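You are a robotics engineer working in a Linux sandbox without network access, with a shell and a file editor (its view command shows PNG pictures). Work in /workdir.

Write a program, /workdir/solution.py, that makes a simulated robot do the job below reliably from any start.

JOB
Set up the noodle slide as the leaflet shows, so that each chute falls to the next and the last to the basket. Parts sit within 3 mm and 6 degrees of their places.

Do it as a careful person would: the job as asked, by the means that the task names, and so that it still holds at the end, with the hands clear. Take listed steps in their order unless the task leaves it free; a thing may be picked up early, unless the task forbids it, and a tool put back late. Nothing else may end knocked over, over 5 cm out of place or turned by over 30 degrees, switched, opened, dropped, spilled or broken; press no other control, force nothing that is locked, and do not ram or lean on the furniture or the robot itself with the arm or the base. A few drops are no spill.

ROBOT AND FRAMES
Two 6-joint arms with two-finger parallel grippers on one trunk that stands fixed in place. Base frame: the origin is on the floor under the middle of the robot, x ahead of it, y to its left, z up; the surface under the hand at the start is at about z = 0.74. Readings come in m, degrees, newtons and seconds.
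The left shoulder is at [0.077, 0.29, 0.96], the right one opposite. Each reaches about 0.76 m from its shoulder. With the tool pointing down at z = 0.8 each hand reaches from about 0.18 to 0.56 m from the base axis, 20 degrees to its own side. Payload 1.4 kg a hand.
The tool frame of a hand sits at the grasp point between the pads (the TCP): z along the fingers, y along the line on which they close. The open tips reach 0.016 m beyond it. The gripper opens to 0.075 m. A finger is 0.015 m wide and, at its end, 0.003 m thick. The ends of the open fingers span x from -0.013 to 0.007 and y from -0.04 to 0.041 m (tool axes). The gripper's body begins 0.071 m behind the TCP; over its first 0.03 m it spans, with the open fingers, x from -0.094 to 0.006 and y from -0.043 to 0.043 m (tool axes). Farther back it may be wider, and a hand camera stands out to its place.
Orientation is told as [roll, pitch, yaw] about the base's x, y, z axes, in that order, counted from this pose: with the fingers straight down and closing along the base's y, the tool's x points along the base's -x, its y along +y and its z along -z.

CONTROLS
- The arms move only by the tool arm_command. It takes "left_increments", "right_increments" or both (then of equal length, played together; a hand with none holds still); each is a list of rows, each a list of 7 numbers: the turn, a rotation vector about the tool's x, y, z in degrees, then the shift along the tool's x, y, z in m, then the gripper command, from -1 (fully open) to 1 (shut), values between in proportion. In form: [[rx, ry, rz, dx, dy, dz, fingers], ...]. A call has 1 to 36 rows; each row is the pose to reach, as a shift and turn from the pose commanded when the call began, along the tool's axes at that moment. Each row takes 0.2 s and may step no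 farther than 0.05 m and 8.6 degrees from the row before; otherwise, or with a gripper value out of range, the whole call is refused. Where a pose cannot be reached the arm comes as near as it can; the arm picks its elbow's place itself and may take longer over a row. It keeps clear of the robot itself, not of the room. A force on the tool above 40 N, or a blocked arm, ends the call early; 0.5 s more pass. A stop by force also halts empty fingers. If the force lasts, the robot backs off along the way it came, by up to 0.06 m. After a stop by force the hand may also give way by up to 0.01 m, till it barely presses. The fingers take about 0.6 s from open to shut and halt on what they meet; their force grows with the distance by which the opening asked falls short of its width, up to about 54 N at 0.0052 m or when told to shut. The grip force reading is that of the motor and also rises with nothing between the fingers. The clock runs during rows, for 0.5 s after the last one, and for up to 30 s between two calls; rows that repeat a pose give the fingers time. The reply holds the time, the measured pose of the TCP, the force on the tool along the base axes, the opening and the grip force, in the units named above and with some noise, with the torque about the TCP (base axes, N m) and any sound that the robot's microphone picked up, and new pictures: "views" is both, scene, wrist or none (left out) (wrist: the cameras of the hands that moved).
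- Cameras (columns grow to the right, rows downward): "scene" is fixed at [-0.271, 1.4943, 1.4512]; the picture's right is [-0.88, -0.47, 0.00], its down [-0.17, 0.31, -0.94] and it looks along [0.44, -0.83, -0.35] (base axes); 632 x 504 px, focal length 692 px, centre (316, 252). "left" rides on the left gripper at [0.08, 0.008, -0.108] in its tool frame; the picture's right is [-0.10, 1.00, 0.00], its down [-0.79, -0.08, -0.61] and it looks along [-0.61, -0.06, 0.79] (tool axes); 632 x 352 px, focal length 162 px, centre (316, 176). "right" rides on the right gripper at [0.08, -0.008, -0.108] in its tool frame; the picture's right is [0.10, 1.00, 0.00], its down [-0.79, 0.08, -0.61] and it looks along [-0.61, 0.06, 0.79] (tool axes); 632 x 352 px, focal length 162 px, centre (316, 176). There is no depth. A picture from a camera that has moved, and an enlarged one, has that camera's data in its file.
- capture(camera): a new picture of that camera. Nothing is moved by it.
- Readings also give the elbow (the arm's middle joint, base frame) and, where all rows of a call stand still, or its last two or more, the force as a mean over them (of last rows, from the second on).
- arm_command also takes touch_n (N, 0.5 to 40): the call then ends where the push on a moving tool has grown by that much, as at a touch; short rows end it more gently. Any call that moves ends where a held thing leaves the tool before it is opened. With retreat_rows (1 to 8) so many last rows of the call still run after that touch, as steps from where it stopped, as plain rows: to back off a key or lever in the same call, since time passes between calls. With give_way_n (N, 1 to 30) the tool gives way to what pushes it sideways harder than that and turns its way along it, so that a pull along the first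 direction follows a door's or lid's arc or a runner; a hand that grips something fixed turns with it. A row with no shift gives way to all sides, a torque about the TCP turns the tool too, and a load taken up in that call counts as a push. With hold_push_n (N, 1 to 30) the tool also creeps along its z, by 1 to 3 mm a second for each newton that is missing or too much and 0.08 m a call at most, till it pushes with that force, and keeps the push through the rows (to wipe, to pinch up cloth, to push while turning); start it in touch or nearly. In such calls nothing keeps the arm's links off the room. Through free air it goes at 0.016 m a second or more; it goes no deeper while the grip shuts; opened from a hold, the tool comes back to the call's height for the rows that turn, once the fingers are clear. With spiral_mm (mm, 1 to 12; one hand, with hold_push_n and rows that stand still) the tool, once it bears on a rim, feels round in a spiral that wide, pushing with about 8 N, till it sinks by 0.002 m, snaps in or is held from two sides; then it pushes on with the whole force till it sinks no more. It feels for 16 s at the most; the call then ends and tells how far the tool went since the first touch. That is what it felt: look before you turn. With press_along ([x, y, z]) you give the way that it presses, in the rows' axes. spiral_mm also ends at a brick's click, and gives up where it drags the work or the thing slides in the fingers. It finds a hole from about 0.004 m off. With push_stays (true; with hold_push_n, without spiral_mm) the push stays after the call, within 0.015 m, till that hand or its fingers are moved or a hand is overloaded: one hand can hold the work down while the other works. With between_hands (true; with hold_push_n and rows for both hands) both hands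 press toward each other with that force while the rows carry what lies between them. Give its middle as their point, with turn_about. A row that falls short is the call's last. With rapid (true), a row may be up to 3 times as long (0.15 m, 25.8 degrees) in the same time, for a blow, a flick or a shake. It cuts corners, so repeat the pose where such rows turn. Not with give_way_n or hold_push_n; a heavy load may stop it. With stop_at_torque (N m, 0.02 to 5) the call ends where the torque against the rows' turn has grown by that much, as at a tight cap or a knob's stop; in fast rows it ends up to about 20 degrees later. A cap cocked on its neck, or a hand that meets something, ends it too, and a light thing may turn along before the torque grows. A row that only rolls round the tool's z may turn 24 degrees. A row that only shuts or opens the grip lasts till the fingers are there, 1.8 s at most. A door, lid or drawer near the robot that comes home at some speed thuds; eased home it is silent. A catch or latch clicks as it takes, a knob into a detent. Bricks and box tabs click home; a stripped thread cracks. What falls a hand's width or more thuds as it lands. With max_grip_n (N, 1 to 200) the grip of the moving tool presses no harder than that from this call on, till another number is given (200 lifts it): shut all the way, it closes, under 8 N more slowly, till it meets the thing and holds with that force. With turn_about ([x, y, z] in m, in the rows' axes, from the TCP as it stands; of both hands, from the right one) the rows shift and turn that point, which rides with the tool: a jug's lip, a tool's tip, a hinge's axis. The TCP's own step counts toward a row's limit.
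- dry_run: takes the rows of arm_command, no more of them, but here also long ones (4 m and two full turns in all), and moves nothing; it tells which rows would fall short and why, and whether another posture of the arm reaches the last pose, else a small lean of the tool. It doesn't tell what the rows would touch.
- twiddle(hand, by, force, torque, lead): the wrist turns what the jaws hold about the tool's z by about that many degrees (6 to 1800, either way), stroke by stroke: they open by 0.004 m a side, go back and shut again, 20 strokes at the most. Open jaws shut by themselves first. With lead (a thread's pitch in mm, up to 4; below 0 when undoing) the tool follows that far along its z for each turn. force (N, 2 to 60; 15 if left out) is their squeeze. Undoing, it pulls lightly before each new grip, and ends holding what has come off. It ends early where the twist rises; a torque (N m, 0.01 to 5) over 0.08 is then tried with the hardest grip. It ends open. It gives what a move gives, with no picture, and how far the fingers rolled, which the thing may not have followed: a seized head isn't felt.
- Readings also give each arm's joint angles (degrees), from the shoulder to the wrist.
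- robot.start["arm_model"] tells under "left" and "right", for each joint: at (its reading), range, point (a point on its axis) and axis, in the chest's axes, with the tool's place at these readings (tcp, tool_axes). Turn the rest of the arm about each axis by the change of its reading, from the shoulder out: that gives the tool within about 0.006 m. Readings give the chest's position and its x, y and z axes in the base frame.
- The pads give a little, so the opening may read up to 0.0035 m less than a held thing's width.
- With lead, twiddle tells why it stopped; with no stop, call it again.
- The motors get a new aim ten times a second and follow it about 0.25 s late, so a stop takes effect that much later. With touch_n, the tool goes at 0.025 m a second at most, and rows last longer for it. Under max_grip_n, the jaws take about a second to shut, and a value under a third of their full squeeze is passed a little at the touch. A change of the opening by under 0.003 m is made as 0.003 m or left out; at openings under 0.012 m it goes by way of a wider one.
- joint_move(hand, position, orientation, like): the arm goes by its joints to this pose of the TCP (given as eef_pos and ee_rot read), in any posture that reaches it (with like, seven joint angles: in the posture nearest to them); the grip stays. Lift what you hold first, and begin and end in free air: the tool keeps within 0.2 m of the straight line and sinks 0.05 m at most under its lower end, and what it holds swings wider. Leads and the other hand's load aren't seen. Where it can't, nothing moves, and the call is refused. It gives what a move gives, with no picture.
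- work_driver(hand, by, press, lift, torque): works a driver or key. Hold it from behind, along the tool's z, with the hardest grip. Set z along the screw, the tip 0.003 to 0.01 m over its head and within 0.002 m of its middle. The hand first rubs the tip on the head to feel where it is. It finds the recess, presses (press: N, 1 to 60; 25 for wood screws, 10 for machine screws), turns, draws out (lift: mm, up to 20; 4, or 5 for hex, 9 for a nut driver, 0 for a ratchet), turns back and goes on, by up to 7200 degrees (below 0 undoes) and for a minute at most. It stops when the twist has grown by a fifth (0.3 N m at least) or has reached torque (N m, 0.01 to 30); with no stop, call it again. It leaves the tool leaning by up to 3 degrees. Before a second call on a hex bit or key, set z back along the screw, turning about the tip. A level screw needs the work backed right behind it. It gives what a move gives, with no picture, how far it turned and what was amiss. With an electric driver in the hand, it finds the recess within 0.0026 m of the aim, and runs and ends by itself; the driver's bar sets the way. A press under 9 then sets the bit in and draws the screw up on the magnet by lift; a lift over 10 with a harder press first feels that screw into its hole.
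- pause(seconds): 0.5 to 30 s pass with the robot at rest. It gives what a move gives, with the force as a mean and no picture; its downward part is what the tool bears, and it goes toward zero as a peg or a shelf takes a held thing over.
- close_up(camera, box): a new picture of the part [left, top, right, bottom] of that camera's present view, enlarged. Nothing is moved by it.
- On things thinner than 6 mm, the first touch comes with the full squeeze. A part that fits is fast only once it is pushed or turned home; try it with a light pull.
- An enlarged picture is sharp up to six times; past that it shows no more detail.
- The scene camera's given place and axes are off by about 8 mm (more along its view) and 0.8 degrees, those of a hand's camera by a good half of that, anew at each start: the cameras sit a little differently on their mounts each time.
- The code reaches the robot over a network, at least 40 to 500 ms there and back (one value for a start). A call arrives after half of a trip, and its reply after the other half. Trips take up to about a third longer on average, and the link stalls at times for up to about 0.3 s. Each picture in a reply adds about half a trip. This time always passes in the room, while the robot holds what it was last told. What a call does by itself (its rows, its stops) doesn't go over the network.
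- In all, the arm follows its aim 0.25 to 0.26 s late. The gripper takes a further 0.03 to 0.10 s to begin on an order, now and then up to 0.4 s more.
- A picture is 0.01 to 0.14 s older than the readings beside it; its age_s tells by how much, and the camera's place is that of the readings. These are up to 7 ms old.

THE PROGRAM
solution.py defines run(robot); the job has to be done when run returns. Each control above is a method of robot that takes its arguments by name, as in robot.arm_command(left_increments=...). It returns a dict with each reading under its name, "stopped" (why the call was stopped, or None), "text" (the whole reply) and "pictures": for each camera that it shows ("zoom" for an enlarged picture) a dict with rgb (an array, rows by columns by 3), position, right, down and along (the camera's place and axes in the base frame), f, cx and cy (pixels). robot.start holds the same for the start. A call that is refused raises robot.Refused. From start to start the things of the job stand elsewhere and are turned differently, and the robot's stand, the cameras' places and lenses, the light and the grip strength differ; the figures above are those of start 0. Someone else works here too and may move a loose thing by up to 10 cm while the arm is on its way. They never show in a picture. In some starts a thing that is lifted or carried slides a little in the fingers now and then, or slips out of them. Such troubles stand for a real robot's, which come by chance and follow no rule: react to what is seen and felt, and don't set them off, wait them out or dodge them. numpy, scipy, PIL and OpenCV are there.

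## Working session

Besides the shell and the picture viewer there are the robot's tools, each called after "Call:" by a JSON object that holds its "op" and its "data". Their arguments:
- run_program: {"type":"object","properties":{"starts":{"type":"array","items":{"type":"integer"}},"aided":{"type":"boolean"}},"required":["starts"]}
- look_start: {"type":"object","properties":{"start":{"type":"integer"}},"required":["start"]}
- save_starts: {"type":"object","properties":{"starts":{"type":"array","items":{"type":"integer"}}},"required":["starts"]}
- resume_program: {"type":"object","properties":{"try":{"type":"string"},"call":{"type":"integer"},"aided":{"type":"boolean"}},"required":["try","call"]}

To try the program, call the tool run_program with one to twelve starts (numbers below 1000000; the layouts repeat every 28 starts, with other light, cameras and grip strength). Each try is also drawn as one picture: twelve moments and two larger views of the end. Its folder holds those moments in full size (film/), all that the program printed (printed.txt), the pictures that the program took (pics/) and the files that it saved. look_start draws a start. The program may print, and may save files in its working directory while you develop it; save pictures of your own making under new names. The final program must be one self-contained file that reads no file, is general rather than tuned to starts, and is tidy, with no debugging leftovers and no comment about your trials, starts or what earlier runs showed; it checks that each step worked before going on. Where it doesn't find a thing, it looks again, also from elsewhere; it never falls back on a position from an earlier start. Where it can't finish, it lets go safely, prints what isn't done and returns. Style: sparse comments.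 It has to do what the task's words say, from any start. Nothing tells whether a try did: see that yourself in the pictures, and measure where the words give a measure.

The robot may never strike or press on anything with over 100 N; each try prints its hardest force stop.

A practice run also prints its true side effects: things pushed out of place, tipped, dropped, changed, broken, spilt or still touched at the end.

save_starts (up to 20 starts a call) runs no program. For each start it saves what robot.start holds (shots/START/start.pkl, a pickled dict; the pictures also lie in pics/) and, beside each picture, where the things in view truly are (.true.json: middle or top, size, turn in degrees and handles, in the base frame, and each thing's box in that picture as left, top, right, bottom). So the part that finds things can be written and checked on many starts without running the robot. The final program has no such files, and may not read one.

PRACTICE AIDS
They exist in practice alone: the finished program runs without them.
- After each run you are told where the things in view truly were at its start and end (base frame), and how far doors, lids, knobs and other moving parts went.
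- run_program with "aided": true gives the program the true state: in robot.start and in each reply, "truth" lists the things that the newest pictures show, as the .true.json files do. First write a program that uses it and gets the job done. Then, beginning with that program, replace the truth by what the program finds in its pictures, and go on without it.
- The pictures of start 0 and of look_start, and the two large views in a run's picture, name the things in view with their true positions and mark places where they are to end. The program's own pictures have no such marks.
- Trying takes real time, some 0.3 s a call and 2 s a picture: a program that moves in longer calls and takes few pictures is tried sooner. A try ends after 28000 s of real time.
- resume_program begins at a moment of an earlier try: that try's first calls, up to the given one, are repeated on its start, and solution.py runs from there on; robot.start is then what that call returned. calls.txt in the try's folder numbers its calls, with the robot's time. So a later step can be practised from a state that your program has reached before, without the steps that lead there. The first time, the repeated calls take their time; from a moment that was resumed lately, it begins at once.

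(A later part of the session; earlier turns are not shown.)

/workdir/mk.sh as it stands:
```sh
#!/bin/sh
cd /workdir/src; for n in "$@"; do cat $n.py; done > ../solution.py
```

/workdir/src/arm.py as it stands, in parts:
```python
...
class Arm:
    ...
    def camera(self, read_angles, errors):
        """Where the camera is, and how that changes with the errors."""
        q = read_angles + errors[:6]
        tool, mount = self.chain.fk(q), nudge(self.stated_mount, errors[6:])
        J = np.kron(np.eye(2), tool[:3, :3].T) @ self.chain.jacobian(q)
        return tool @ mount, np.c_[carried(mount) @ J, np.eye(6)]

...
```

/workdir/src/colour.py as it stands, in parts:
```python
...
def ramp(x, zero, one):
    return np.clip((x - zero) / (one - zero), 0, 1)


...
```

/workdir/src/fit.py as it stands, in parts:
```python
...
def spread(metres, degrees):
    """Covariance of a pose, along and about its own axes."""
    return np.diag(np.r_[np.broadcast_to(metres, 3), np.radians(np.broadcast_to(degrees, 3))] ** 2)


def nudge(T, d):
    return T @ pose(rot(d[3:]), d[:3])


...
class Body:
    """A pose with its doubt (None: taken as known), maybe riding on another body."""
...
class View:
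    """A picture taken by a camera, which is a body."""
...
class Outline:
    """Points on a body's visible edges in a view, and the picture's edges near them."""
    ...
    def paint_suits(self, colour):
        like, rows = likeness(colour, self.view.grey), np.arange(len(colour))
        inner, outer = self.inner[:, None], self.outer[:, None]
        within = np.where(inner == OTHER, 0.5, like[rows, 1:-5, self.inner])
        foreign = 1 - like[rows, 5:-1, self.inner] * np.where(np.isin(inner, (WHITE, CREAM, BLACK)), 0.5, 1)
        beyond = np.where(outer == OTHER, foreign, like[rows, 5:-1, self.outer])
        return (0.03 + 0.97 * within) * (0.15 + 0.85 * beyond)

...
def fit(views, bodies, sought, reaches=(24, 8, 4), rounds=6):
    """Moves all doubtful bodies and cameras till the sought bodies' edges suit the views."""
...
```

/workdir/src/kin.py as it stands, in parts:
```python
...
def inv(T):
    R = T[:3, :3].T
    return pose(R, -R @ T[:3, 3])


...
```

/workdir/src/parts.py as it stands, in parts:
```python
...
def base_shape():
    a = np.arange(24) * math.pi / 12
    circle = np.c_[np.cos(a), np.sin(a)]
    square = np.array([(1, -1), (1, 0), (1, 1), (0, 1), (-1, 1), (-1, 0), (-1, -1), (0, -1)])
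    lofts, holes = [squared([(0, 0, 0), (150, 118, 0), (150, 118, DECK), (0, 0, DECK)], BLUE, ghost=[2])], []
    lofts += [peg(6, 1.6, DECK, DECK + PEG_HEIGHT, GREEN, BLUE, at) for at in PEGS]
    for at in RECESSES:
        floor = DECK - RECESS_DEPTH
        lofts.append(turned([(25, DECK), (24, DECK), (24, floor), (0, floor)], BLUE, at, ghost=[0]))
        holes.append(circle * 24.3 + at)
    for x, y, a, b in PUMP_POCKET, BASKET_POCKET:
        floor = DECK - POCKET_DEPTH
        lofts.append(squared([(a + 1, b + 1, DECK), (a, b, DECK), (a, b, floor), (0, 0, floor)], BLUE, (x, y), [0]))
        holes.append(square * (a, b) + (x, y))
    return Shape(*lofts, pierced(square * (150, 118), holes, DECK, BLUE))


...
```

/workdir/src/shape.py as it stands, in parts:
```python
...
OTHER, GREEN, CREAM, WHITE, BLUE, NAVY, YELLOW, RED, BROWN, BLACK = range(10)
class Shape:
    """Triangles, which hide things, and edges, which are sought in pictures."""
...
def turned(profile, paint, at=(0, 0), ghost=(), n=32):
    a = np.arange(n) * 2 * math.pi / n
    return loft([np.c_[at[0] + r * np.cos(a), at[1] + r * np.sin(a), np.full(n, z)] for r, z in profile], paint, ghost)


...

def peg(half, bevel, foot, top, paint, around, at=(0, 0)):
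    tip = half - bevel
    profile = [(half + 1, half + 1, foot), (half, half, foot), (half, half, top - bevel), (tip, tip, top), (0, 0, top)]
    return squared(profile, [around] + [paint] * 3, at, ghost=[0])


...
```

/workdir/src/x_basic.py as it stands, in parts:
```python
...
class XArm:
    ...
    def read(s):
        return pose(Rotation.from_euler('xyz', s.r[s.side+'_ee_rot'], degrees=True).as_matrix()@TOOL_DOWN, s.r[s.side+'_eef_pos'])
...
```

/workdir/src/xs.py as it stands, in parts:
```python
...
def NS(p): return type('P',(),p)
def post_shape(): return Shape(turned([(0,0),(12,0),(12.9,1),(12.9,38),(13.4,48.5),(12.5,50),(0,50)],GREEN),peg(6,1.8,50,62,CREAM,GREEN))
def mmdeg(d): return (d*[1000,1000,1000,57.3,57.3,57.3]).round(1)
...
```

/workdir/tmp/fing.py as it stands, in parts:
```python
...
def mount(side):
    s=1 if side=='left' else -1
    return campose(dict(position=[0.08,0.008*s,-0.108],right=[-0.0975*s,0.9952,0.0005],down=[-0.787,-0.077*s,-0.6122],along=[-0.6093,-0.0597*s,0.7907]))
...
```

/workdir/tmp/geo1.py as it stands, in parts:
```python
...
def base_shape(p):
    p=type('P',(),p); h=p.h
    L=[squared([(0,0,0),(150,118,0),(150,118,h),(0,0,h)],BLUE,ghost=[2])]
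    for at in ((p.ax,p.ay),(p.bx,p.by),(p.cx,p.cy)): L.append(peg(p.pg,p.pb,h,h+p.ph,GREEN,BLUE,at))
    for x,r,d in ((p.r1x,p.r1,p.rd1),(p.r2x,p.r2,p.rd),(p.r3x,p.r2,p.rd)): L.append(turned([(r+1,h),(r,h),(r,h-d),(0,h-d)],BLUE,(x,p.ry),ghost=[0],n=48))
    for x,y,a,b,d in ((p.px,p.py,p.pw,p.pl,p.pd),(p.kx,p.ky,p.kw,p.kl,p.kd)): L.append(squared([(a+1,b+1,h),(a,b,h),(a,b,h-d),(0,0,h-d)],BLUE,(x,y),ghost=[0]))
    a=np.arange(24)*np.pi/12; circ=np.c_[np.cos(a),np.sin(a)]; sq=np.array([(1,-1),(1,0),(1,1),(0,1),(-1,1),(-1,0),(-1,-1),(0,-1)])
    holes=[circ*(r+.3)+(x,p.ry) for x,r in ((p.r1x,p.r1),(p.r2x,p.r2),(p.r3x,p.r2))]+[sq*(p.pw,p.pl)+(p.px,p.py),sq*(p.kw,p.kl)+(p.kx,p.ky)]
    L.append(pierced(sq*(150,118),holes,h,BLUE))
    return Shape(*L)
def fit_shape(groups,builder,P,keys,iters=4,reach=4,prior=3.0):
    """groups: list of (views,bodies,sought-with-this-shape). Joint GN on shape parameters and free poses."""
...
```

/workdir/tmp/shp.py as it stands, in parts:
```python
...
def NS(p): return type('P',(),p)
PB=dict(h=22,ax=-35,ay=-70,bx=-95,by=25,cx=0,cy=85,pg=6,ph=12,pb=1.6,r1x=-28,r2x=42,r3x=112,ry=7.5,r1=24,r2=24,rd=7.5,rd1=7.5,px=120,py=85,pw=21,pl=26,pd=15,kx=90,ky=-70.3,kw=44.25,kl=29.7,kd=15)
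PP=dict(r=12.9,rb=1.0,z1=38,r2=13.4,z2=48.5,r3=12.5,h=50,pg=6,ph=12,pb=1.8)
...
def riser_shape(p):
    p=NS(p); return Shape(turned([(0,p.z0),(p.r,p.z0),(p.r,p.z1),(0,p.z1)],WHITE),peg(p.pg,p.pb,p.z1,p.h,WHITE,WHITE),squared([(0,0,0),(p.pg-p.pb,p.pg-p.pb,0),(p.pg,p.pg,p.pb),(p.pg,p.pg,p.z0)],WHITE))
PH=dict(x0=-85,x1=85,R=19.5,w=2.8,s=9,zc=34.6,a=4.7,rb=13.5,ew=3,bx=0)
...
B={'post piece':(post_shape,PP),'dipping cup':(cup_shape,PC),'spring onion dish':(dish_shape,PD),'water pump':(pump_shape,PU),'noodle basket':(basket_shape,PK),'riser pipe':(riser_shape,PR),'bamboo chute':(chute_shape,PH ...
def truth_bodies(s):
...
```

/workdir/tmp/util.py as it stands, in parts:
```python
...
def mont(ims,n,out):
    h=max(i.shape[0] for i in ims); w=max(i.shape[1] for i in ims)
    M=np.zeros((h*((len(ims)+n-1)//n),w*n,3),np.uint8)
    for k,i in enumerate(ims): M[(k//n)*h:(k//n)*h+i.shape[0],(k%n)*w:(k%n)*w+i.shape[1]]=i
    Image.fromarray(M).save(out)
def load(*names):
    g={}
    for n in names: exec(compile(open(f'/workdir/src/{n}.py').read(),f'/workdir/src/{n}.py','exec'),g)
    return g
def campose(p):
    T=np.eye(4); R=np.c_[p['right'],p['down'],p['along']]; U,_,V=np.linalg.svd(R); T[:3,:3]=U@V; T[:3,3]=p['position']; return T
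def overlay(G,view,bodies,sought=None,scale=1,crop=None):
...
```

Call:
{"op": "run_program", "data": {"starts": [0], "aided": true}}

```text
start 0: the program ran to its end; ended at 245 s after 167 calls; force stops 0; side effects: none; picture: runs/011_start0/film.png
truly, at the start (base frame, m): noodle slide base middle [0.499, 0.03, 0.757], turned -91.0 degrees; post piece middle [0.439, -0.18, 0.776], turned -90.0 degrees; bamboo chute middle [0.458, 0.307, 0.77], turned -92.0 degrees; post piece middle [0.577, -0.424, 0.776], turned -47.0 degrees; post piece middle [0.439, -0.24, 0.776], turned -90.0 degrees; bamboo chute middle [0.532, 0.304, 0.77], turned -92.0 degrees; post piece middle [0.503, -0.171, 0.776], turned 114.0 degrees; post piece middle [0.439, -0.3, 0.776], turned -90.0 degrees; post piece middle [0.514, -0.267, 0.776], turned -131.0 degrees; bamboo chute middle [0.689, 0.356, 0.765], turned -10.0 degrees; dipping cup middle [0.445, -0.37, 0.77], turned -90.0 degrees; dipping cup middle [0.507, -0.432, 0.77], turned -90.0 degrees; noodle basket middle [0.554, 0.471, 0.764], turned -92.0 degrees; spring onion dish middle [0.469, 0.474, 0.757], turned -92.0 degrees; water pump middle [0.583, -0.19, 0.77], turned -90.0 degrees; riser pipe middle [0.592, -0.375, 0.848], turned -90.0 degrees
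truly, at the end (base frame, m): noodle slide base middle [0.499, 0.03, 0.757], turned -91.0 degrees; post piece middle [0.48, 0.019, 0.776], turned 112.0 degrees; bamboo chute middle [0.458, 0.307, 0.77], turned -92.0 degrees; post piece middle [0.577, -0.424, 0.776], turned -47.0 degrees; post piece middle [0.439, -0.24, 0.776], turned -90.0 degrees; bamboo chute middle [0.532, 0.304, 0.77], turned -92.0 degrees; post piece middle [0.503, -0.171, 0.776], turned 114.0 degrees; post piece middle [0.439, -0.3, 0.776], turned -90.0 degrees; post piece middle [0.514, -0.267, 0.776], turned -131.0 degrees; bamboo chute middle [0.689, 0.356, 0.765], turned -10.0 degrees; dipping cup middle [0.445, -0.37, 0.77], turned -90.0 degrees; dipping cup middle [0.507, -0.432, 0.77], turned -90.0 degrees; noodle basket middle [0.554, 0.471, 0.764], turned -92.0 degrees; spring onion dish middle [0.469, 0.474, 0.757], turned -92.0 degrees; water pump middle [0.583, -0.19, 0.77], turned -90.0 degrees; riser pipe middle [0.592, -0.375, 0.848], turned -90.0 degrees
```

```bash
cd /workdir; cut -c1-260 $(ls -d runs/* | tail -1)/log.txt
```

```text
sight right 0.97 415 [ 1.4 -4.  -7.2 -0.6  0.7 -2.1] [1.8 2.7 0.6 0.4 0.3 0.2] misfit 0.0 drift [-0.2  0.2 -0.   0.1 -0.  -0. ]
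sight right 0.89 453 [-3.1 -4.7 -2.8 -0.3 -0.1 -0.4] [1.7 1.6 0.7 0.3 0.3 0.2] misfit 0.4 drift [-0.5 -0.6  0.  -0.   0.  -0. ]
sight right 0.96 513 [ 3.3  0.1  1.8  0.2 -0.6 -0.4] [1.6 1.  0.4 0.2 0.2 0.1] misfit 1.1 drift [ 0.5  0.7 -0.1 -0.   0.   0. ]
sight right 0.81 524 [-0.6 -2.3 -1.4  0.3 -0.  -0.6] [1.1 1.  0.4 0.2 0.2 0.1] misfit 1.0 drift [-0.3  0.3 -0.  -0.  -0.  -0.1]
sight right 0.94 379 [ 0.7 -0.3  0.1  0.1  0.4 -0.1] [1.  1.1 0.5 0.2 0.2 0.2] misfit 2.7 drift [ 0.   0.3  0.3 -0.  -0.   0. ]
errors [ 0.   -0.44  0.47 -0.54  0.54 -1.85] [ 2.7 -3.6 -5.5 -0.  -0.1 -0.3] base [502.35  27.13 740.  ] -91.26292999842232
post 0.6369047619047619 [ 1.9 -0.6  1.5  0.3  0.2  0.2]
servo False [3.1, 2.0, 0.8]
width 0.0258 25.6
inhand 0.39 0.94 [-1.1 -0.7 -0.3 -5.3 -0.6 -0.9] [0.1 0.3 0.3 0.4 0.2 1.5] base [ 0.  0. -0.  0.  0.  0.] est [ 440.3  -181.34  864.78] -90.71377698049706 5.608914100604622 true [0.438, -0.178, 0.864] -91.0 1
--- try 0 0 0
inhand 0.43 0.96 [-0.2  0.3 -0.2 -0.   0.2 -0.1] [0.2 0.4 0.3 0.4 0.3 1.4] base [-1.4  0.1  2.5  0.   0.   0. ] est [433.81  64.64 828.07] -90.85246994258785 0.7092542996145546 true [0.43, 0.066, 0.825] -91.0 5
servo True [2.2, 0.7, 1.1, 1.1, 1.3, 0.4]
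3 [-0.1 -0.4 14.7 -0.2 -0.1 -0. ] [-1.3 -0.2  1.6]
6 [ 1.5 -1.2 11.6 -0.4 -0.4 -0. ] [-0.3  0.1  2.2]
9 [ 1.8 -1.4  9.3 -0.4 -0.3 -0.1] [-0.5  0.   2.3]
12 [ 1.5 -1.5  5.5 -0.5 -0.4 -0.1] [-1.1 -0.4  1.1]
15 [ 1.  -2.1  3.3 -0.5 -0.3  0. ] [-0.4 -0.2  1.6]
18 [ 1.1 -1.9  1.4 -0.4 -0.2  0.1] [ 0.2 -0.2  4.1]
21 [ 1.2 -1.5  0.1 -0.4 -0.3 -0.1] [-5.2 -5.7  7.3]
24 [ 0.9 -0.9 -0.8 -0.2 -0.3 -0.1] [-0.1  0.4 12.1]
27 [ 0.4 -0.3 -1.8 -0.1 -0.3 -0.1] [-4.  -4.4 13.9]
30 [ 0.2 -0.1 -2.3 -0.  -0.2 -0.1] [-2.2 -1.4 16. ]
33 [ 0.4 -0.1 -3.  -0.  -0.3 -0. ] [-4.2 -3.2 18.8]
inhand 0.2 0.94 [ 0.7 -3.1  1.7  0.3 -0.   1.2] [0.2 0.4 0.3 0.4 0.2 1.3] base [-0.8  0.3 -0.8 -0.4 -0.   0.2] est [429.8   64.44 794.19] -90.08029101515264 0.5032864935094522 true [0.43, 0.067, 0.793] -92.0 0
up [ 1.5 -2.  -0.4  0.4 -0.3  1.1] [-2.7 -2.5 15.3]
up [ 1.1 -1.6  1.   0.5 -0.2  1. ] [-0.8 -1.   9.5]
up [ 1.1 -1.7  1.7  0.5 -0.2  1.1] [-3.7 -3.9  2.4]
up [ 0.7 -2.   4.2  0.4 -0.3  1.1] [-2.1 -2.8 -1.1]
up [ 0.9 -1.5  6.5  0.4 -0.3  1. ] [-0.7  0.1 -2.3]
--- try 1.5 0 0
inhand 0.44 0.9 [-0.1 -0.1 -0.1 -0.5  0.1  0.3] [0.2 0.3 0.3 0.5 0.2 1.3] base [-0.1  2.3  4.2  0.1  0.2 -0.2] est [432.51  63.09 823.85] -90.45945088174955 0.44539490290418415 true [0.43, 0.066, 0.818] -92.0 1
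servo False [2.2, 0.8, 1.3, 1.5, 1.2, 1.3, 0.4]
3 [ 0.6  0.5 14.1 -0.1 -0.2  0.1] [-2.  -3.5  1. ]
6 [ 1.1 -0.1 11.9 -0.3 -0.4  0.1] [-1.6 -2.6  1.9]
9 [ 1.3 -0.1 11.5 -0.3 -0.5  0. ] [1.2 2.1 7.3]
12 [ 0.6  0.2 11.  -0.2 -0.5  0. ] [ 0.8  1.5 11.6]
15 [ 0.7  1.2  9.7  0.  -0.4 -0.1] [-1.  -0.6 12.2]
18 [ 0.5  2.1  8.9  0.4 -0.4 -0.1] [-1.8 -2.1 15.6]
21 [-0.7  5.7  7.3  1.4 -0.1 -0.3] [-1.5 -2.3 13.8]
24 [-2.8 10.8  4.8  2.4  0.4 -0.5] [-1.2 -0.7 13.6]
27 [-3.6 13.8  2.4  3.1  0.5 -0.7] [-0.1 -1.6 12.2]
30 [-4.3 16.7 -0.2  3.8  0.7 -0.9] [-0.3 -3.4 12.3]
33 [-4.5 18.2 -2.2  4.   0.7 -1.1] [ 1.9 -2.1 11.6]
inhand 0.24 0.86 [ 0.8 -5.6  3.2  2.8  0.4  2.3] [0.2 0.7 0.4 1.  0.3 1.7] base [-2.4 -2.7  0.2 -0.5 -0.1  0.2] est [444.05  67.14 797.43] -90.1740173068813 7.133198550929614 true [0.453, 0.069, 0.796] -92.0 35
up [-3.9 12.8  1.4  6.9  1.2  1.3] [-1.  -2.8  7. ]
up [-4.2 10.1  2.2  6.2  1.2  1.3] [ 1.4 -2.   3.2]
up [-4.4  9.5  3.5  6.   1.2  1.4] [ 1.  -1.3 -2.4]
up [-4.3  9.7  5.8  6.   1.2  1.4] [ 4.4  1.3 -3.6]
up [-2.4  7.2 12.   5.5  0.8  1.4] [ 4.6  4.  -0.4]
--- try 0 2.5 0
inhand 0.34 0.94 [ 0.9 -1.3  3.1  5.1 -0.6  0.3] [0.2 0.8 0.5 0.9 0.3 1.9] base [ 0.2  1.8  2.6 -0.1  0.1 -0.2] est [430.32  62.91 833.6 ] -90.81353118540056 5.79306470857305 true [0.438, 0.067, 0.826] -92.0 42
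servo True [1.3, 1.0, 0.3, 0.4, 1.3, 1.1, 0.6]
3 [-3.5 -0.4 16.6  0.   0.2 -0. ] [ 3.6  1.8 11.2]
6 [-4.4  1.2 14.6  0.6  0.5 -0. ] [ 2.3  1.5 12.2]
9 [-4.6  1.7 13.6  0.7  0.6 -0.1] [-2.  -2.4 12.4]
12 [-5.3  4.2 11.   1.2  0.8 -0.2] [ 0.3 -1.2 12.4]
15 [-6.4  7.5  6.7  1.9  1.1 -0.4] [ 1.5 -0.1 10.5]
18 [-7.5 10.2  2.3  2.4  1.1 -0.5] [ 2.4 -0.4  7.1]
21 [-7.9 11.6 -1.8  2.5  1.2 -0.5] [-1.4 -2.5  5.7]
24 [-7.1 10.  -7.4  2.3  1.  -0.5] [3.3 1.9 5.4]
27 [-7.   9.5 -9.1  2.2  1.  -0.4] [3.5 1.1 5.4]
30 [ -7.1   9.3 -10.1   2.2   1.   -0.4] [ 4.4  2.8 10.1]
33 [ -6.8   9.3 -11.1   2.3   1.   -0.4] [ 3.2  2.1 14.1]
inhand 0.15 0.88 [ 0.8 -0.4 -0.   2.1 -0.2  0.1] [0.4 1.  0.5 1.  0.5 2.3] base [-2.6 -1.8  1.1 -0.4 -0.1  0.3] est [441.56  69.05 784.53] -91.77914659489997 4.385085090948014 true [0.454, 0.071, 0.787] -86.0 90
up [ -6.2   9.1 -10.2   4.4   0.9  -0.3] [ 0.8 -0.8  8.4]
up [-4.7  6.1 -9.2  3.8  0.5 -0.2] [-3.5 -4.6  1.6]
up [-0.  -0.7 -8.2  2.4 -0.5 -0.1] [-3.  -3.5 -0.9]
up [ 0.6 -0.5 -5.4  2.3 -0.6 -0.1] [-0.9 -1.2 -1.9]
up [ 0.1 -1.1 -0.6  2.2 -0.7  0. ] [ 0.1 -0.6 -1.5]
--- try 0 0 7
inhand 0.25 0.94 [ 1.7 -0.7 -2.5 -2.4 -2.4 -0.1] [0.4 0.4 0.4 0.5 0.5 2.5] base [-0.8  2.2  4.1  0.   0.2 -0.1] est [433.25  63.62 822.83] -91.58296480243975 3.1659513945890296 true [0.441, 0.068, 0.824] -84.0 94
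servo False [4.7, 1.3, 3.5, 4.0, 4.9, 6.0, 3.3]
3 [ 4.2 -2.1 12.1 -0.7 -0.6  6.9] [ 0.7  1.6 -0.8]
6 [ 3.5 -1.  10.4 -0.5 -0.4  6.9] [2.4 1.6 0.2]
9 [ 2.6 -0.8  8.9 -0.3 -0.2  6.9] [0.2 1.1 0.8]
12 [ 2.8 -0.3  6.9 -0.3 -0.2  6.9] [-0.3 -1.7  1. ]
15 [ 2.4 -0.5  2.8 -0.4 -0.4  6.9] [-2.  -2.  -0.1]
18 [ 2.7 -0.5 -0.1 -0.3 -0.2  6.9] [ 0.1 -0.1  1.1]
21 [ 2.8 -1.3 -3.6 -0.4 -0.4  6.9] [-2.  -2.3  2. ]
24 [ 2.7 -0.7 -5.9 -0.3 -0.2  6.9] [-0.8 -0.5  1.9]
27 [ 2.5 -1.1 -9.  -0.5 -0.4  6.9] [-3.7 -3.9  0.7]
30 [  2.5  -0.1 -11.9  -0.4  -0.4   6.8] [-3.6 -2.8  1.6]
33 [  2.1   0.5 -12.8  -0.3  -0.2   6.8] [0.1 0.3 2.9]
inhand 0.2 0.86 [ 0.5 -0.9 -0.5 -2.7 -1.  -1.2] [0.3 1.1 0.3 0.8 0.4 2. ] base [-0.2  1.6  2.7 -0.2 -0.   0. ] est [436.74  62.61 783.8 ] -85.75898618694931 3.18500715725244 true [0.444, 0.069, 0.788] -77.0 92
up [  2.3  -0.2 -12.6  -2.8  -1.4   5.6] [0.8 0.1 1. ]
up [  1.7  -0.8 -11.2  -2.9  -1.3   5.7] [ 1.9  0.8 -2.2]
up [ 1.8  0.1 -7.1 -2.9 -1.4  5.7] [ 0.2  0.1 -2.6]
up [ 2.5 -0.6 -2.4 -2.8 -1.4  5.6] [ 1.9  1.1 -2.4]
up [ 1.7  0.4  3.9 -2.7 -1.2  5.7] [ 5.8  4.4 -1.3]
--- try -3.5 0 0
inhand 0.23 0.93 [ 0.  -1.8  0.3 -0.9  0.2 -1.5] [0.4 0.4 0.3 0.4 0.5 2.1] base [-2.4  0.5  4.1  0.2  0.2  0. ] est [428.81  62.39 823.93] -92.45430068489433 1.661626994739662 true [0.439, 0.066, 0.827] -83.0 90
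servo True [3.7, 0.9, 0.9, 1.3, 1.0, 1.0, 1.6]
3 [ 1.6 -2.9 15.1  0.1 -0.2 -0.2] [-0.4  0.5  2.4]
6 [ 1.6 -2.7 11.6 -0.  -0.2 -0.2] [1.  0.4 0.8]
9 [ 1.  -2.3  9.2  0.1 -0.2 -0.2] [-1.  -0.3  1.8]
12 [ 1.1 -1.7  6.5  0.1 -0.2 -0.3] [ 0.2 -0.6  1.7]
15 [ 0.9 -1.6  3.3  0.1 -0.2 -0.2] [0.4 0.2 2.2]
18 [ 0.8 -1.9 -0.2  0.1 -0.2 -0.2] [-2.1 -1.4  0.6]
21 [ 0.7 -2.2 -2.6  0.1 -0.2 -0.2] [-0.4 -0.2  2.2]
24 [ 1.  -2.5 -5.2  0.1 -0.2 -0.2] [-1.1  0.3  1.2]
27 [ 0.9 -2.4 -8.6  0.1 -0.2 -0.2] [0.7 0.  2. ]
30 [  0.7  -2.9 -12.6   0.1  -0.2  -0.1] [ 0.1 -0.1  1. ]
33 [  1.1  -3.3 -14.   -0.   -0.3  -0.1] [0.7 1.7 5.8]
inhand 0.2 0.93 [ 0.  -1.1  0.  -1.4  0.1 -1.9] [0.4 1.2 0.3 0.8 0.5 1.9] base [-1.1  0.3  2.8 -0.1 -0.1  0.2] est [429.73  65.32 783.16] -93.29889033383989 1.226384754441883 true [0.44, 0.07, 0.788] -82.0 88
up [  0.9  -4.1 -13.1  -1.3  -0.   -2.1] [-2.9 -3.3  0.5]
up [  0.5  -3.4 -11.6  -1.3   0.1  -2.1] [-0.5  0.1 -2.2]
up [ 0.6 -3.1 -7.  -1.2 -0.  -2.1] [-0.4 -0.4 -2.5]
up [ 0.3 -2.7 -2.5 -1.2 -0.  -2.1] [-0.3  1.  -2.2]
up [ 0.3 -3.5  2.6 -1.2 -0.  -2.1] [ 0.7  0.  -2.7]
--- try 0 0 0
inhand 0.25 0.92 [ 0.1 -2.3  0.2 -2.1 -0.   0.6] [0.4 0.4 0.3 0.5 0.5 2.3] base [-0.5  2.1  4.2  0.1  0.2 -0.1] est [431.38  63.24 822.54] -91.08146301937813 2.4225344761788867 true [0.441, 0.069, 0.826] -80.0 87
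servo False [4.9, 0.3]
3 [-1.2  1.5 16.2  0.3  0.6 -0.1] [3.4 1.6 0.2]
6 [-1.8  2.2 15.2  0.5  0.8 -0.1] [1.6 1.7 1.4]
9 [-1.5  1.3 12.7  0.5  0.7 -0. ] [1.3 0.7 2. ]
12 [-2.2  1.5 10.7  0.5  0.8  0. ] [-1.  -1.6  0.6]
15 [-2.7  1.9  7.8  0.6  0.8  0. ] [ 0.3 -1.3  1.2]
18 [-2.1  2.   4.8  0.6  0.8 -0.1] [-3.1 -2.8  0.7]
21 [-2.4  2.5  2.8  0.7  0.9 -0.1] [ 0.  -0.6  0.4]
24 [-2.8  2.6 -0.3  0.7  0.9 -0. ] [-0.2 -0.3  0.9]
27 [-2.8  1.6 -3.3  0.6  0.8  0. ] [-4.  -4.6  1.7]
30 [-2.9  2.1 -6.3  0.6  0.8 -0.1] [0.4 0.5 1.4]
33 [-2.9  2.7 -9.4  0.7  0.8 -0.1] [1.2 0.7 1. ]
inhand 0.18 0.9 [-0.2 -0.2 -0.9 -5.9 -0.6 -0.2] [0.4 1.3 0.2 0.8 0.4 2.1] base [-1.8  1.1  3.3  0.   0.  -0. ] est [440.32  66.77 786.39] -91.63676234109676 5.17309000060013 true [0.448, 0.071, 0.792] -81.0 84
```

```bash
cd /workdir/tmp; cat > v3.py <<'E'
from util import *
G=load('kin','shape','colour','fit','parts','arm','xs'); globals().update(G)
log=pickle.load(open('/workdir/runs/011_start0/log.pkl','rb')); S=post_shape(); BS=base_shape()
ims=[]
for l in log:
    if l[0]=='pre':
        v=View(l[1],Body(l[2])); ims.append(overlay(G,v,[Body(l[3],None,S)]))
    if l[0]=='hand':
        v=View(l[1],Body(l[2])); b=Body(l[3],None,S); h=Body(l[2]@inv(nudge(mount0,E)) if 0 else l[2],None,S); B=Body(l[5],None,BS)
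        ims.append(overlay(G,v,[b,B]))
mont([cv2.rotate(i,cv2.ROTATE_180) for i in ims[:6]],2,'a.png')
E
python v3.py
```

```text
(no output)
```

View /workdir/tmp/a.png

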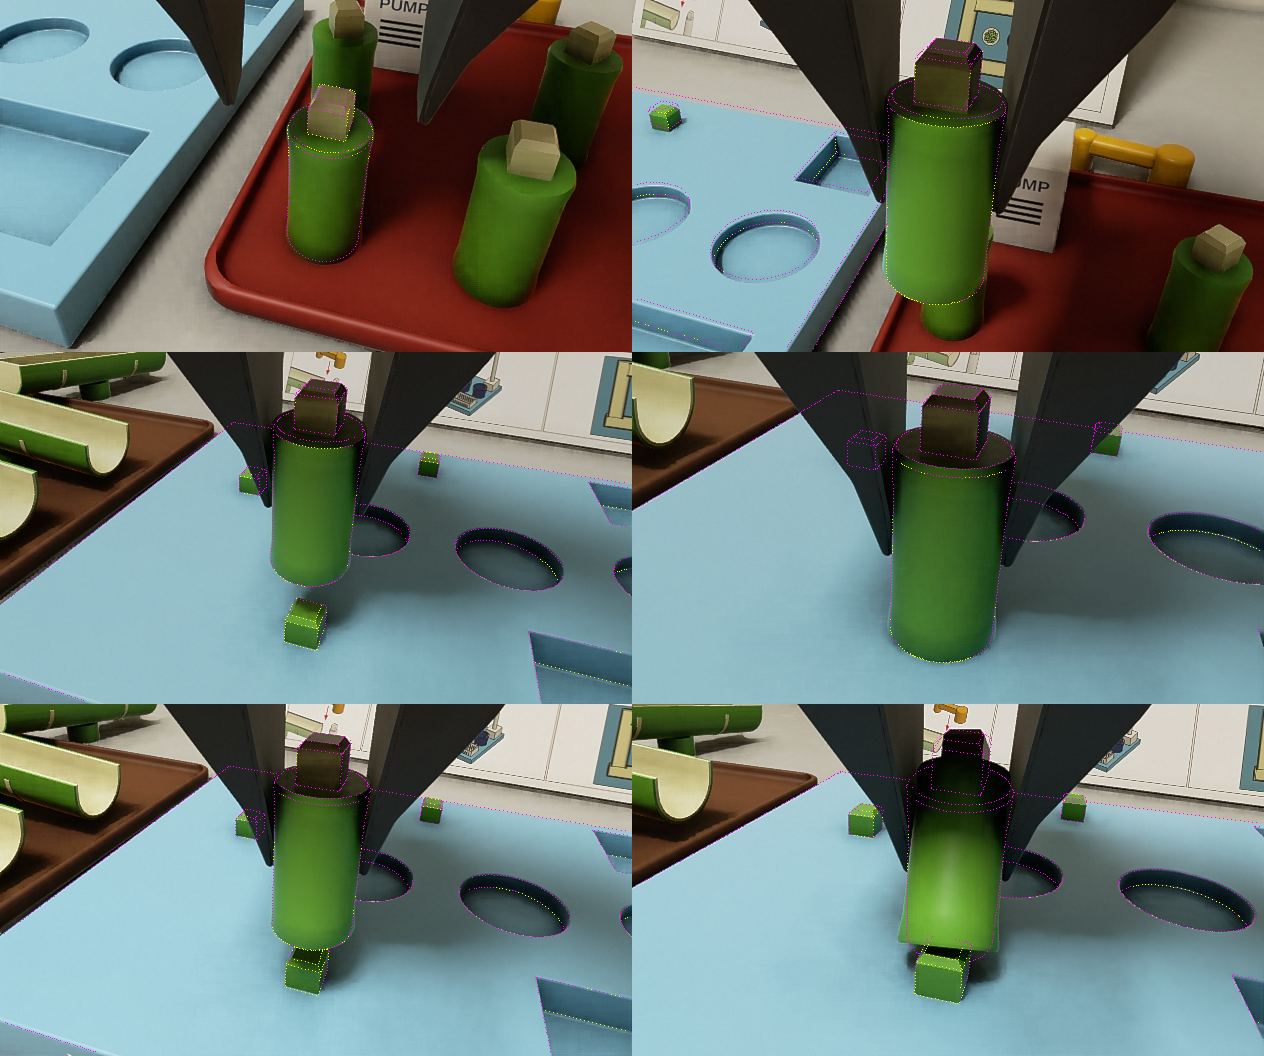

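```bash
cd /workdir
cd tmp; cat > v4.py <<'E'
from util import *
log=pickle.load(open('/workdir/runs/011_start0/log.pkl','rb'))
L=[l for l in log if l[0]=='hand']
a=cv2.rotate(L[0][1]['rgb'],cv2.ROTATE_180)[20:330,230:400]; b=cv2.rotate(L[2][1]['rgb'],cv2.ROTATE_180)[15:325,230:400]; c=cv2.rotate(L[6][1]['rgb'],cv2.ROTATE_180)[20:330,230:400]
g=lambda a:cv2.resize((255*(a/255.)**0.6).astype(np.uint8),None,fx=2.5,fy=2.5,interpolation=cv2.INTER_CUBIC)
mont([g(a),g(b),g(c)],3,'a.png')
E
python v4.py
```

```text
(no output)
```

View /workdir/tmp/a.png

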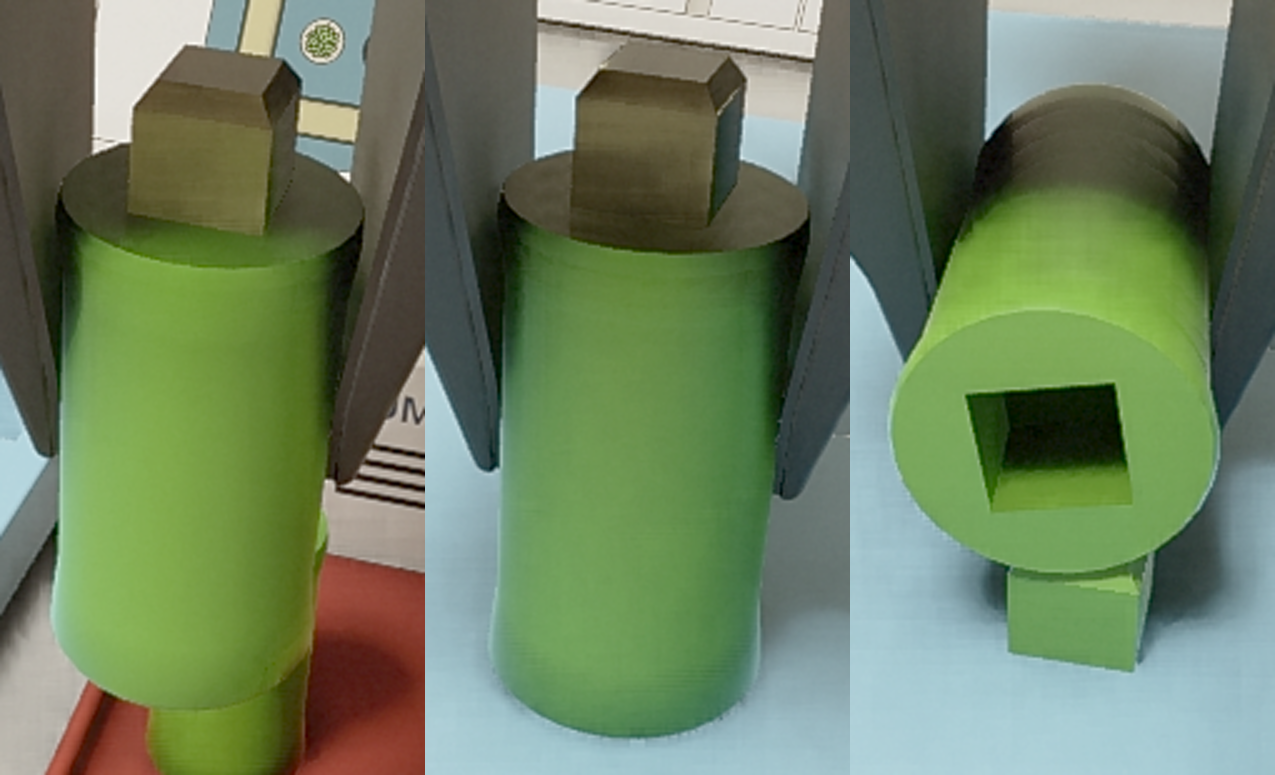

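```bash
cd /workdir; python - <<'E'
s=open('src/shape.py').read()
s=s.replace('''def peg(half, bevel, foot, top, paint, around, at=(0, 0)):
    tip = half - bevel
    profile = [(half + 1, half + 1, foot), (half, half, foot), (half, half, top - bevel), (tip, tip, top), (0, 0, top)]''','''def peg(half, bevel, foot, top, paint, around, at=(0, 0)):
    tip, neck = half - bevel[0], top - bevel[1]
    profile = [(half + 1, half + 1, foot), (half, half, foot), (half, half, neck), (tip, tip, top), (0, 0, top)]''')
open('src/shape.py','w').write(s)
s=open('src/parts.py').read().replace("peg(6, 1.6,","peg(6, (1.6, 1.6),"); open('src/parts.py','w').write(s)
s=open('src/xs.py').read().replace("peg(6,1.8,","peg(6,(1.8,1.8),"); open('src/xs.py','w').write(s)
s=open('src/fit.py').read()
s=s.replace('''        within = np.where(inner == OTHER, 0.5, like[rows, 1:-5, self.inner])
''','''        shade = 0.6 * ramp(colour.max(2), 75, 45)
        within = np.maximum(np.where(inner == OTHER, 0.5, like[rows, 1:-5, self.inner]), shade[:, 1:-5])
''').replace('''        return (0.03 + 0.97 * within) * (0.15 + 0.85 * beyond)''','''        return (0.05 + 0.95 * within) * (0.25 + 0.75 * np.maximum(beyond, shade[:, 5:-1]))''')
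open('src/fit.py','w').write(s)
s=open('tmp/geo1.py').read().replace("peg(p.pg,p.pb,","peg(p.pg,(p.pb,p.pz),").replace("pb=2,","pb=2,pz=2,"); open('tmp/geo1.py','w').write(s)
s=open('tmp/shp.py').read()
s=s.replace("pb=1.6,r1x","pb=1.6,pz=1.6,r1x")
a=s.index("PP=dict"); b=s.index("PC=dict")
s=s[:a]+'''PP=dict(r0=13.4,z0=7,r=12.8,z1=43,r2=13.4,h=50,pg=6,ph=12,pb=1.7,pz=2)
def post_shape(p):
    p=NS(p); return Shape(turned([(0,0),(p.r0,0),(p.r,p.z0),(p.r,p.z1),(p.r2,p.h),(0,p.h)],GREEN),peg(p.pg,(p.pb,p.pz),p.h,p.h+p.ph,CREAM,GREEN))
'''+s[b:]
s=s.replace("peg(p.pg,p.pb,p.z1","peg(p.pg,(p.pb,p.pb),p.z1")
open('tmp/shp.py','w').write(s)
E
cd tmp; cat > geo5.py <<'E'
from fing import *
H=load('kin','shape','parts'); FS=H['finger_shape'](75)
log=pickle.load(open(glob.glob('/workdir/runs/005*/log2.pkl')[0],'rb'))
b11=truth_bodies(11)
for b in b11: b.d,b.doubt=b.doubt,None
views=[]
for l in log:
    if l[0] in('chute','parts'):
        side=l[1]; p=l[2]['pictures'][side]; cam=Body(campose(p),spread(.008,3))
        f=Body(inv(mount(side)),None,FS,cam); v=View(p,cam)
        fit([v],b11+[f],b11,(24,12,6,4))
        vs=[View(z['pictures']['zoom'],Body(inv(campose(p))@campose(z['pictures']['zoom']),None,None,cam),v.grey) for z in l[3]]
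        fit(vs,b11+[f],b11,(30,16,8,4))
        for w in vs: w.own=[f]
        views+=vs
O0=Outline.__init__
def init(self,view,body,bodies,spacing=4.0): O0(self,view,body,list(bodies)+getattr(view,'own',[]),spacing)
Outline.__init__=init
for b in b11: b.doubt=spread([.001,.001,.0002],[.1,.1,.7]) if b.name!='bamboo chute' else spread([.002,.001,.0002],[.2,.2,.7])
for v in views: v.camera.parent.doubt=spread(.003,.5)
fit(views,b11,b11,(10,5,3))
res={k:P for k,(f,P) in B.items()}
for rep in range(2):
  for name,(fn,_) in B.items():
    if name in('spout','noodle slide base','riser pipe'): continue
    P=res[name]; keys=[k for k in P if not (name=='bamboo chute' and k=='bx')]
    mine=[b for b in b11 if b.name==name]
    for v in views: v.camera.parent.doubt=spread(.0002,.03)
    print(name,end=' ')
    res[name]=fit_shape([(views,b11,mine)],fn,P,keys,reach=5 if rep==0 else 3,iters=3,prior=.5)
  for v in views: v.camera.parent.doubt=spread(.003,.5)
  fit(views,b11,b11,(5,3)); print([(b.name[:4],round(b.match,2)) for b in b11])
pickle.dump(res,open('shapes.pkl','wb'))
mont([cv2.rotate(overlay(G,views[i],b11),cv2.ROTATE_180) for i in (1,2,12,15,22,29)],2,'a.png')
E
time python geo5.py
```

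```text
post piece rms 0.614 r0=13.56(0.02) z0=6.59(0.40) r=13.12(0.01) z1=38.44(0.32) r2=13.61(0.01) h=49.77(0.04) pg=6.04(0.01) ph=12.02(0.02) pb=1.49(0.01) pz=2.34(0.02)
dipping cup rms 0.765 r0=21.00(0.03) r1=26.97(0.02) h=49.92(0.05) w=2.46(0.02)
spring onion dish rms 0.525 r0=22.50(0.04) r1=22.68(0.02) h=23.39(0.05) w=2.75(0.01) f=14.32(0.07)
water pump rms 0.495 a=19.84(0.02) b=24.85(0.05) h=48.82(0.06) s=4.56(0.04) ox=0.23(0.04) oy=0.11(0.07)
noodle basket rms 0.4 a=42.45(0.04) b=28.18(0.03) h=37.38(0.04) w=3.05(0.02)
bamboo chute rms 0.634 x0=-85.14(0.11) x1=85.16(0.13) R=19.13(0.02) w=2.05(0.02) s=9.23(0.05) zc=34.37(0.13) a=4.81(0.11) rb=13.54(0.08) ew=3.52(0.03)
[('nood', np.float64(0.72)), ('post', np.float64(0.65)), ('bamb', np.float64(0.82)), ('post', np.float64(0.89)), ('post', np.float64(0.79)), ('bamb', np.float64(0.77)), ('post', np.float64(0.77)), ('post', np.float64(0.64)), ('post', np.float64(0.74)), ('bamb', np.float64(0.75)), ('dipp', np.float64(0.65)), ('dipp', np.float64(0.57)), ('nood', np.float64(0.95)), ('spri', np.float64(0.89)), ('wate', np.float64(0.89)), ('rise', np.float64(0.54))]
post piece rms 0.513 r0=13.53(0.03) z0=5.95(0.42) r=13.15(0.01) z1=37.65(0.36) r2=13.62(0.01) h=49.88(0.04) pg=6.05(0.01) ph=12.04(0.02) pb=1.50(0.01) pz=2.33(0.02)
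dipping cup rms 0.631 r0=20.96(0.03) r1=27.00(0.02) h=49.65(0.06) w=2.44(0.02)
spring onion dish rms 0.424 r0=22.46(0.04) r1=22.66(0.02) h=23.34(0.05) w=2.72(0.01) f=14.78(0.07)
water pump rms 0.435 a=19.79(0.02) b=24.76(0.05) h=48.73(0.06) s=4.44(0.04) ox=0.43(0.05) oy=0.09(0.07)
noodle basket rms 0.401 a=42.40(0.04) b=28.16(0.03) h=37.38(0.04) w=3.08(0.02)
bamboo chute rms 0.53 x0=-85.16(0.11) x1=85.17(0.13) R=19.14(0.02) w=2.12(0.02) s=9.47(0.05) zc=34.13(0.13) a=4.82(0.12) rb=13.70(0.08) ew=3.50(0.03)
[('nood', np.float64(0.72)), ('post', np.float64(0.65)), ('bamb', np.float64(0.82)), ('post', np.float64(0.88)), ('post', np.float64(0.79)), ('bamb', np.float64(0.77)), ('post', np.float64(0.77)), ('post', np.float64(0.63)), ('post', np.float64(0.73)), ('bamb', np.float64(0.75)), ('dipp', np.float64(0.65)), ('dipp', np.float64(0.58)), ('nood', np.float64(0.95)), ('spri', np.float64(0.89)), ('wate', np.float64(0.88)), ('rise', np.float64(0.55))]
real	0m41.165s
user	1m15.118s
sys	0m0.431s
```

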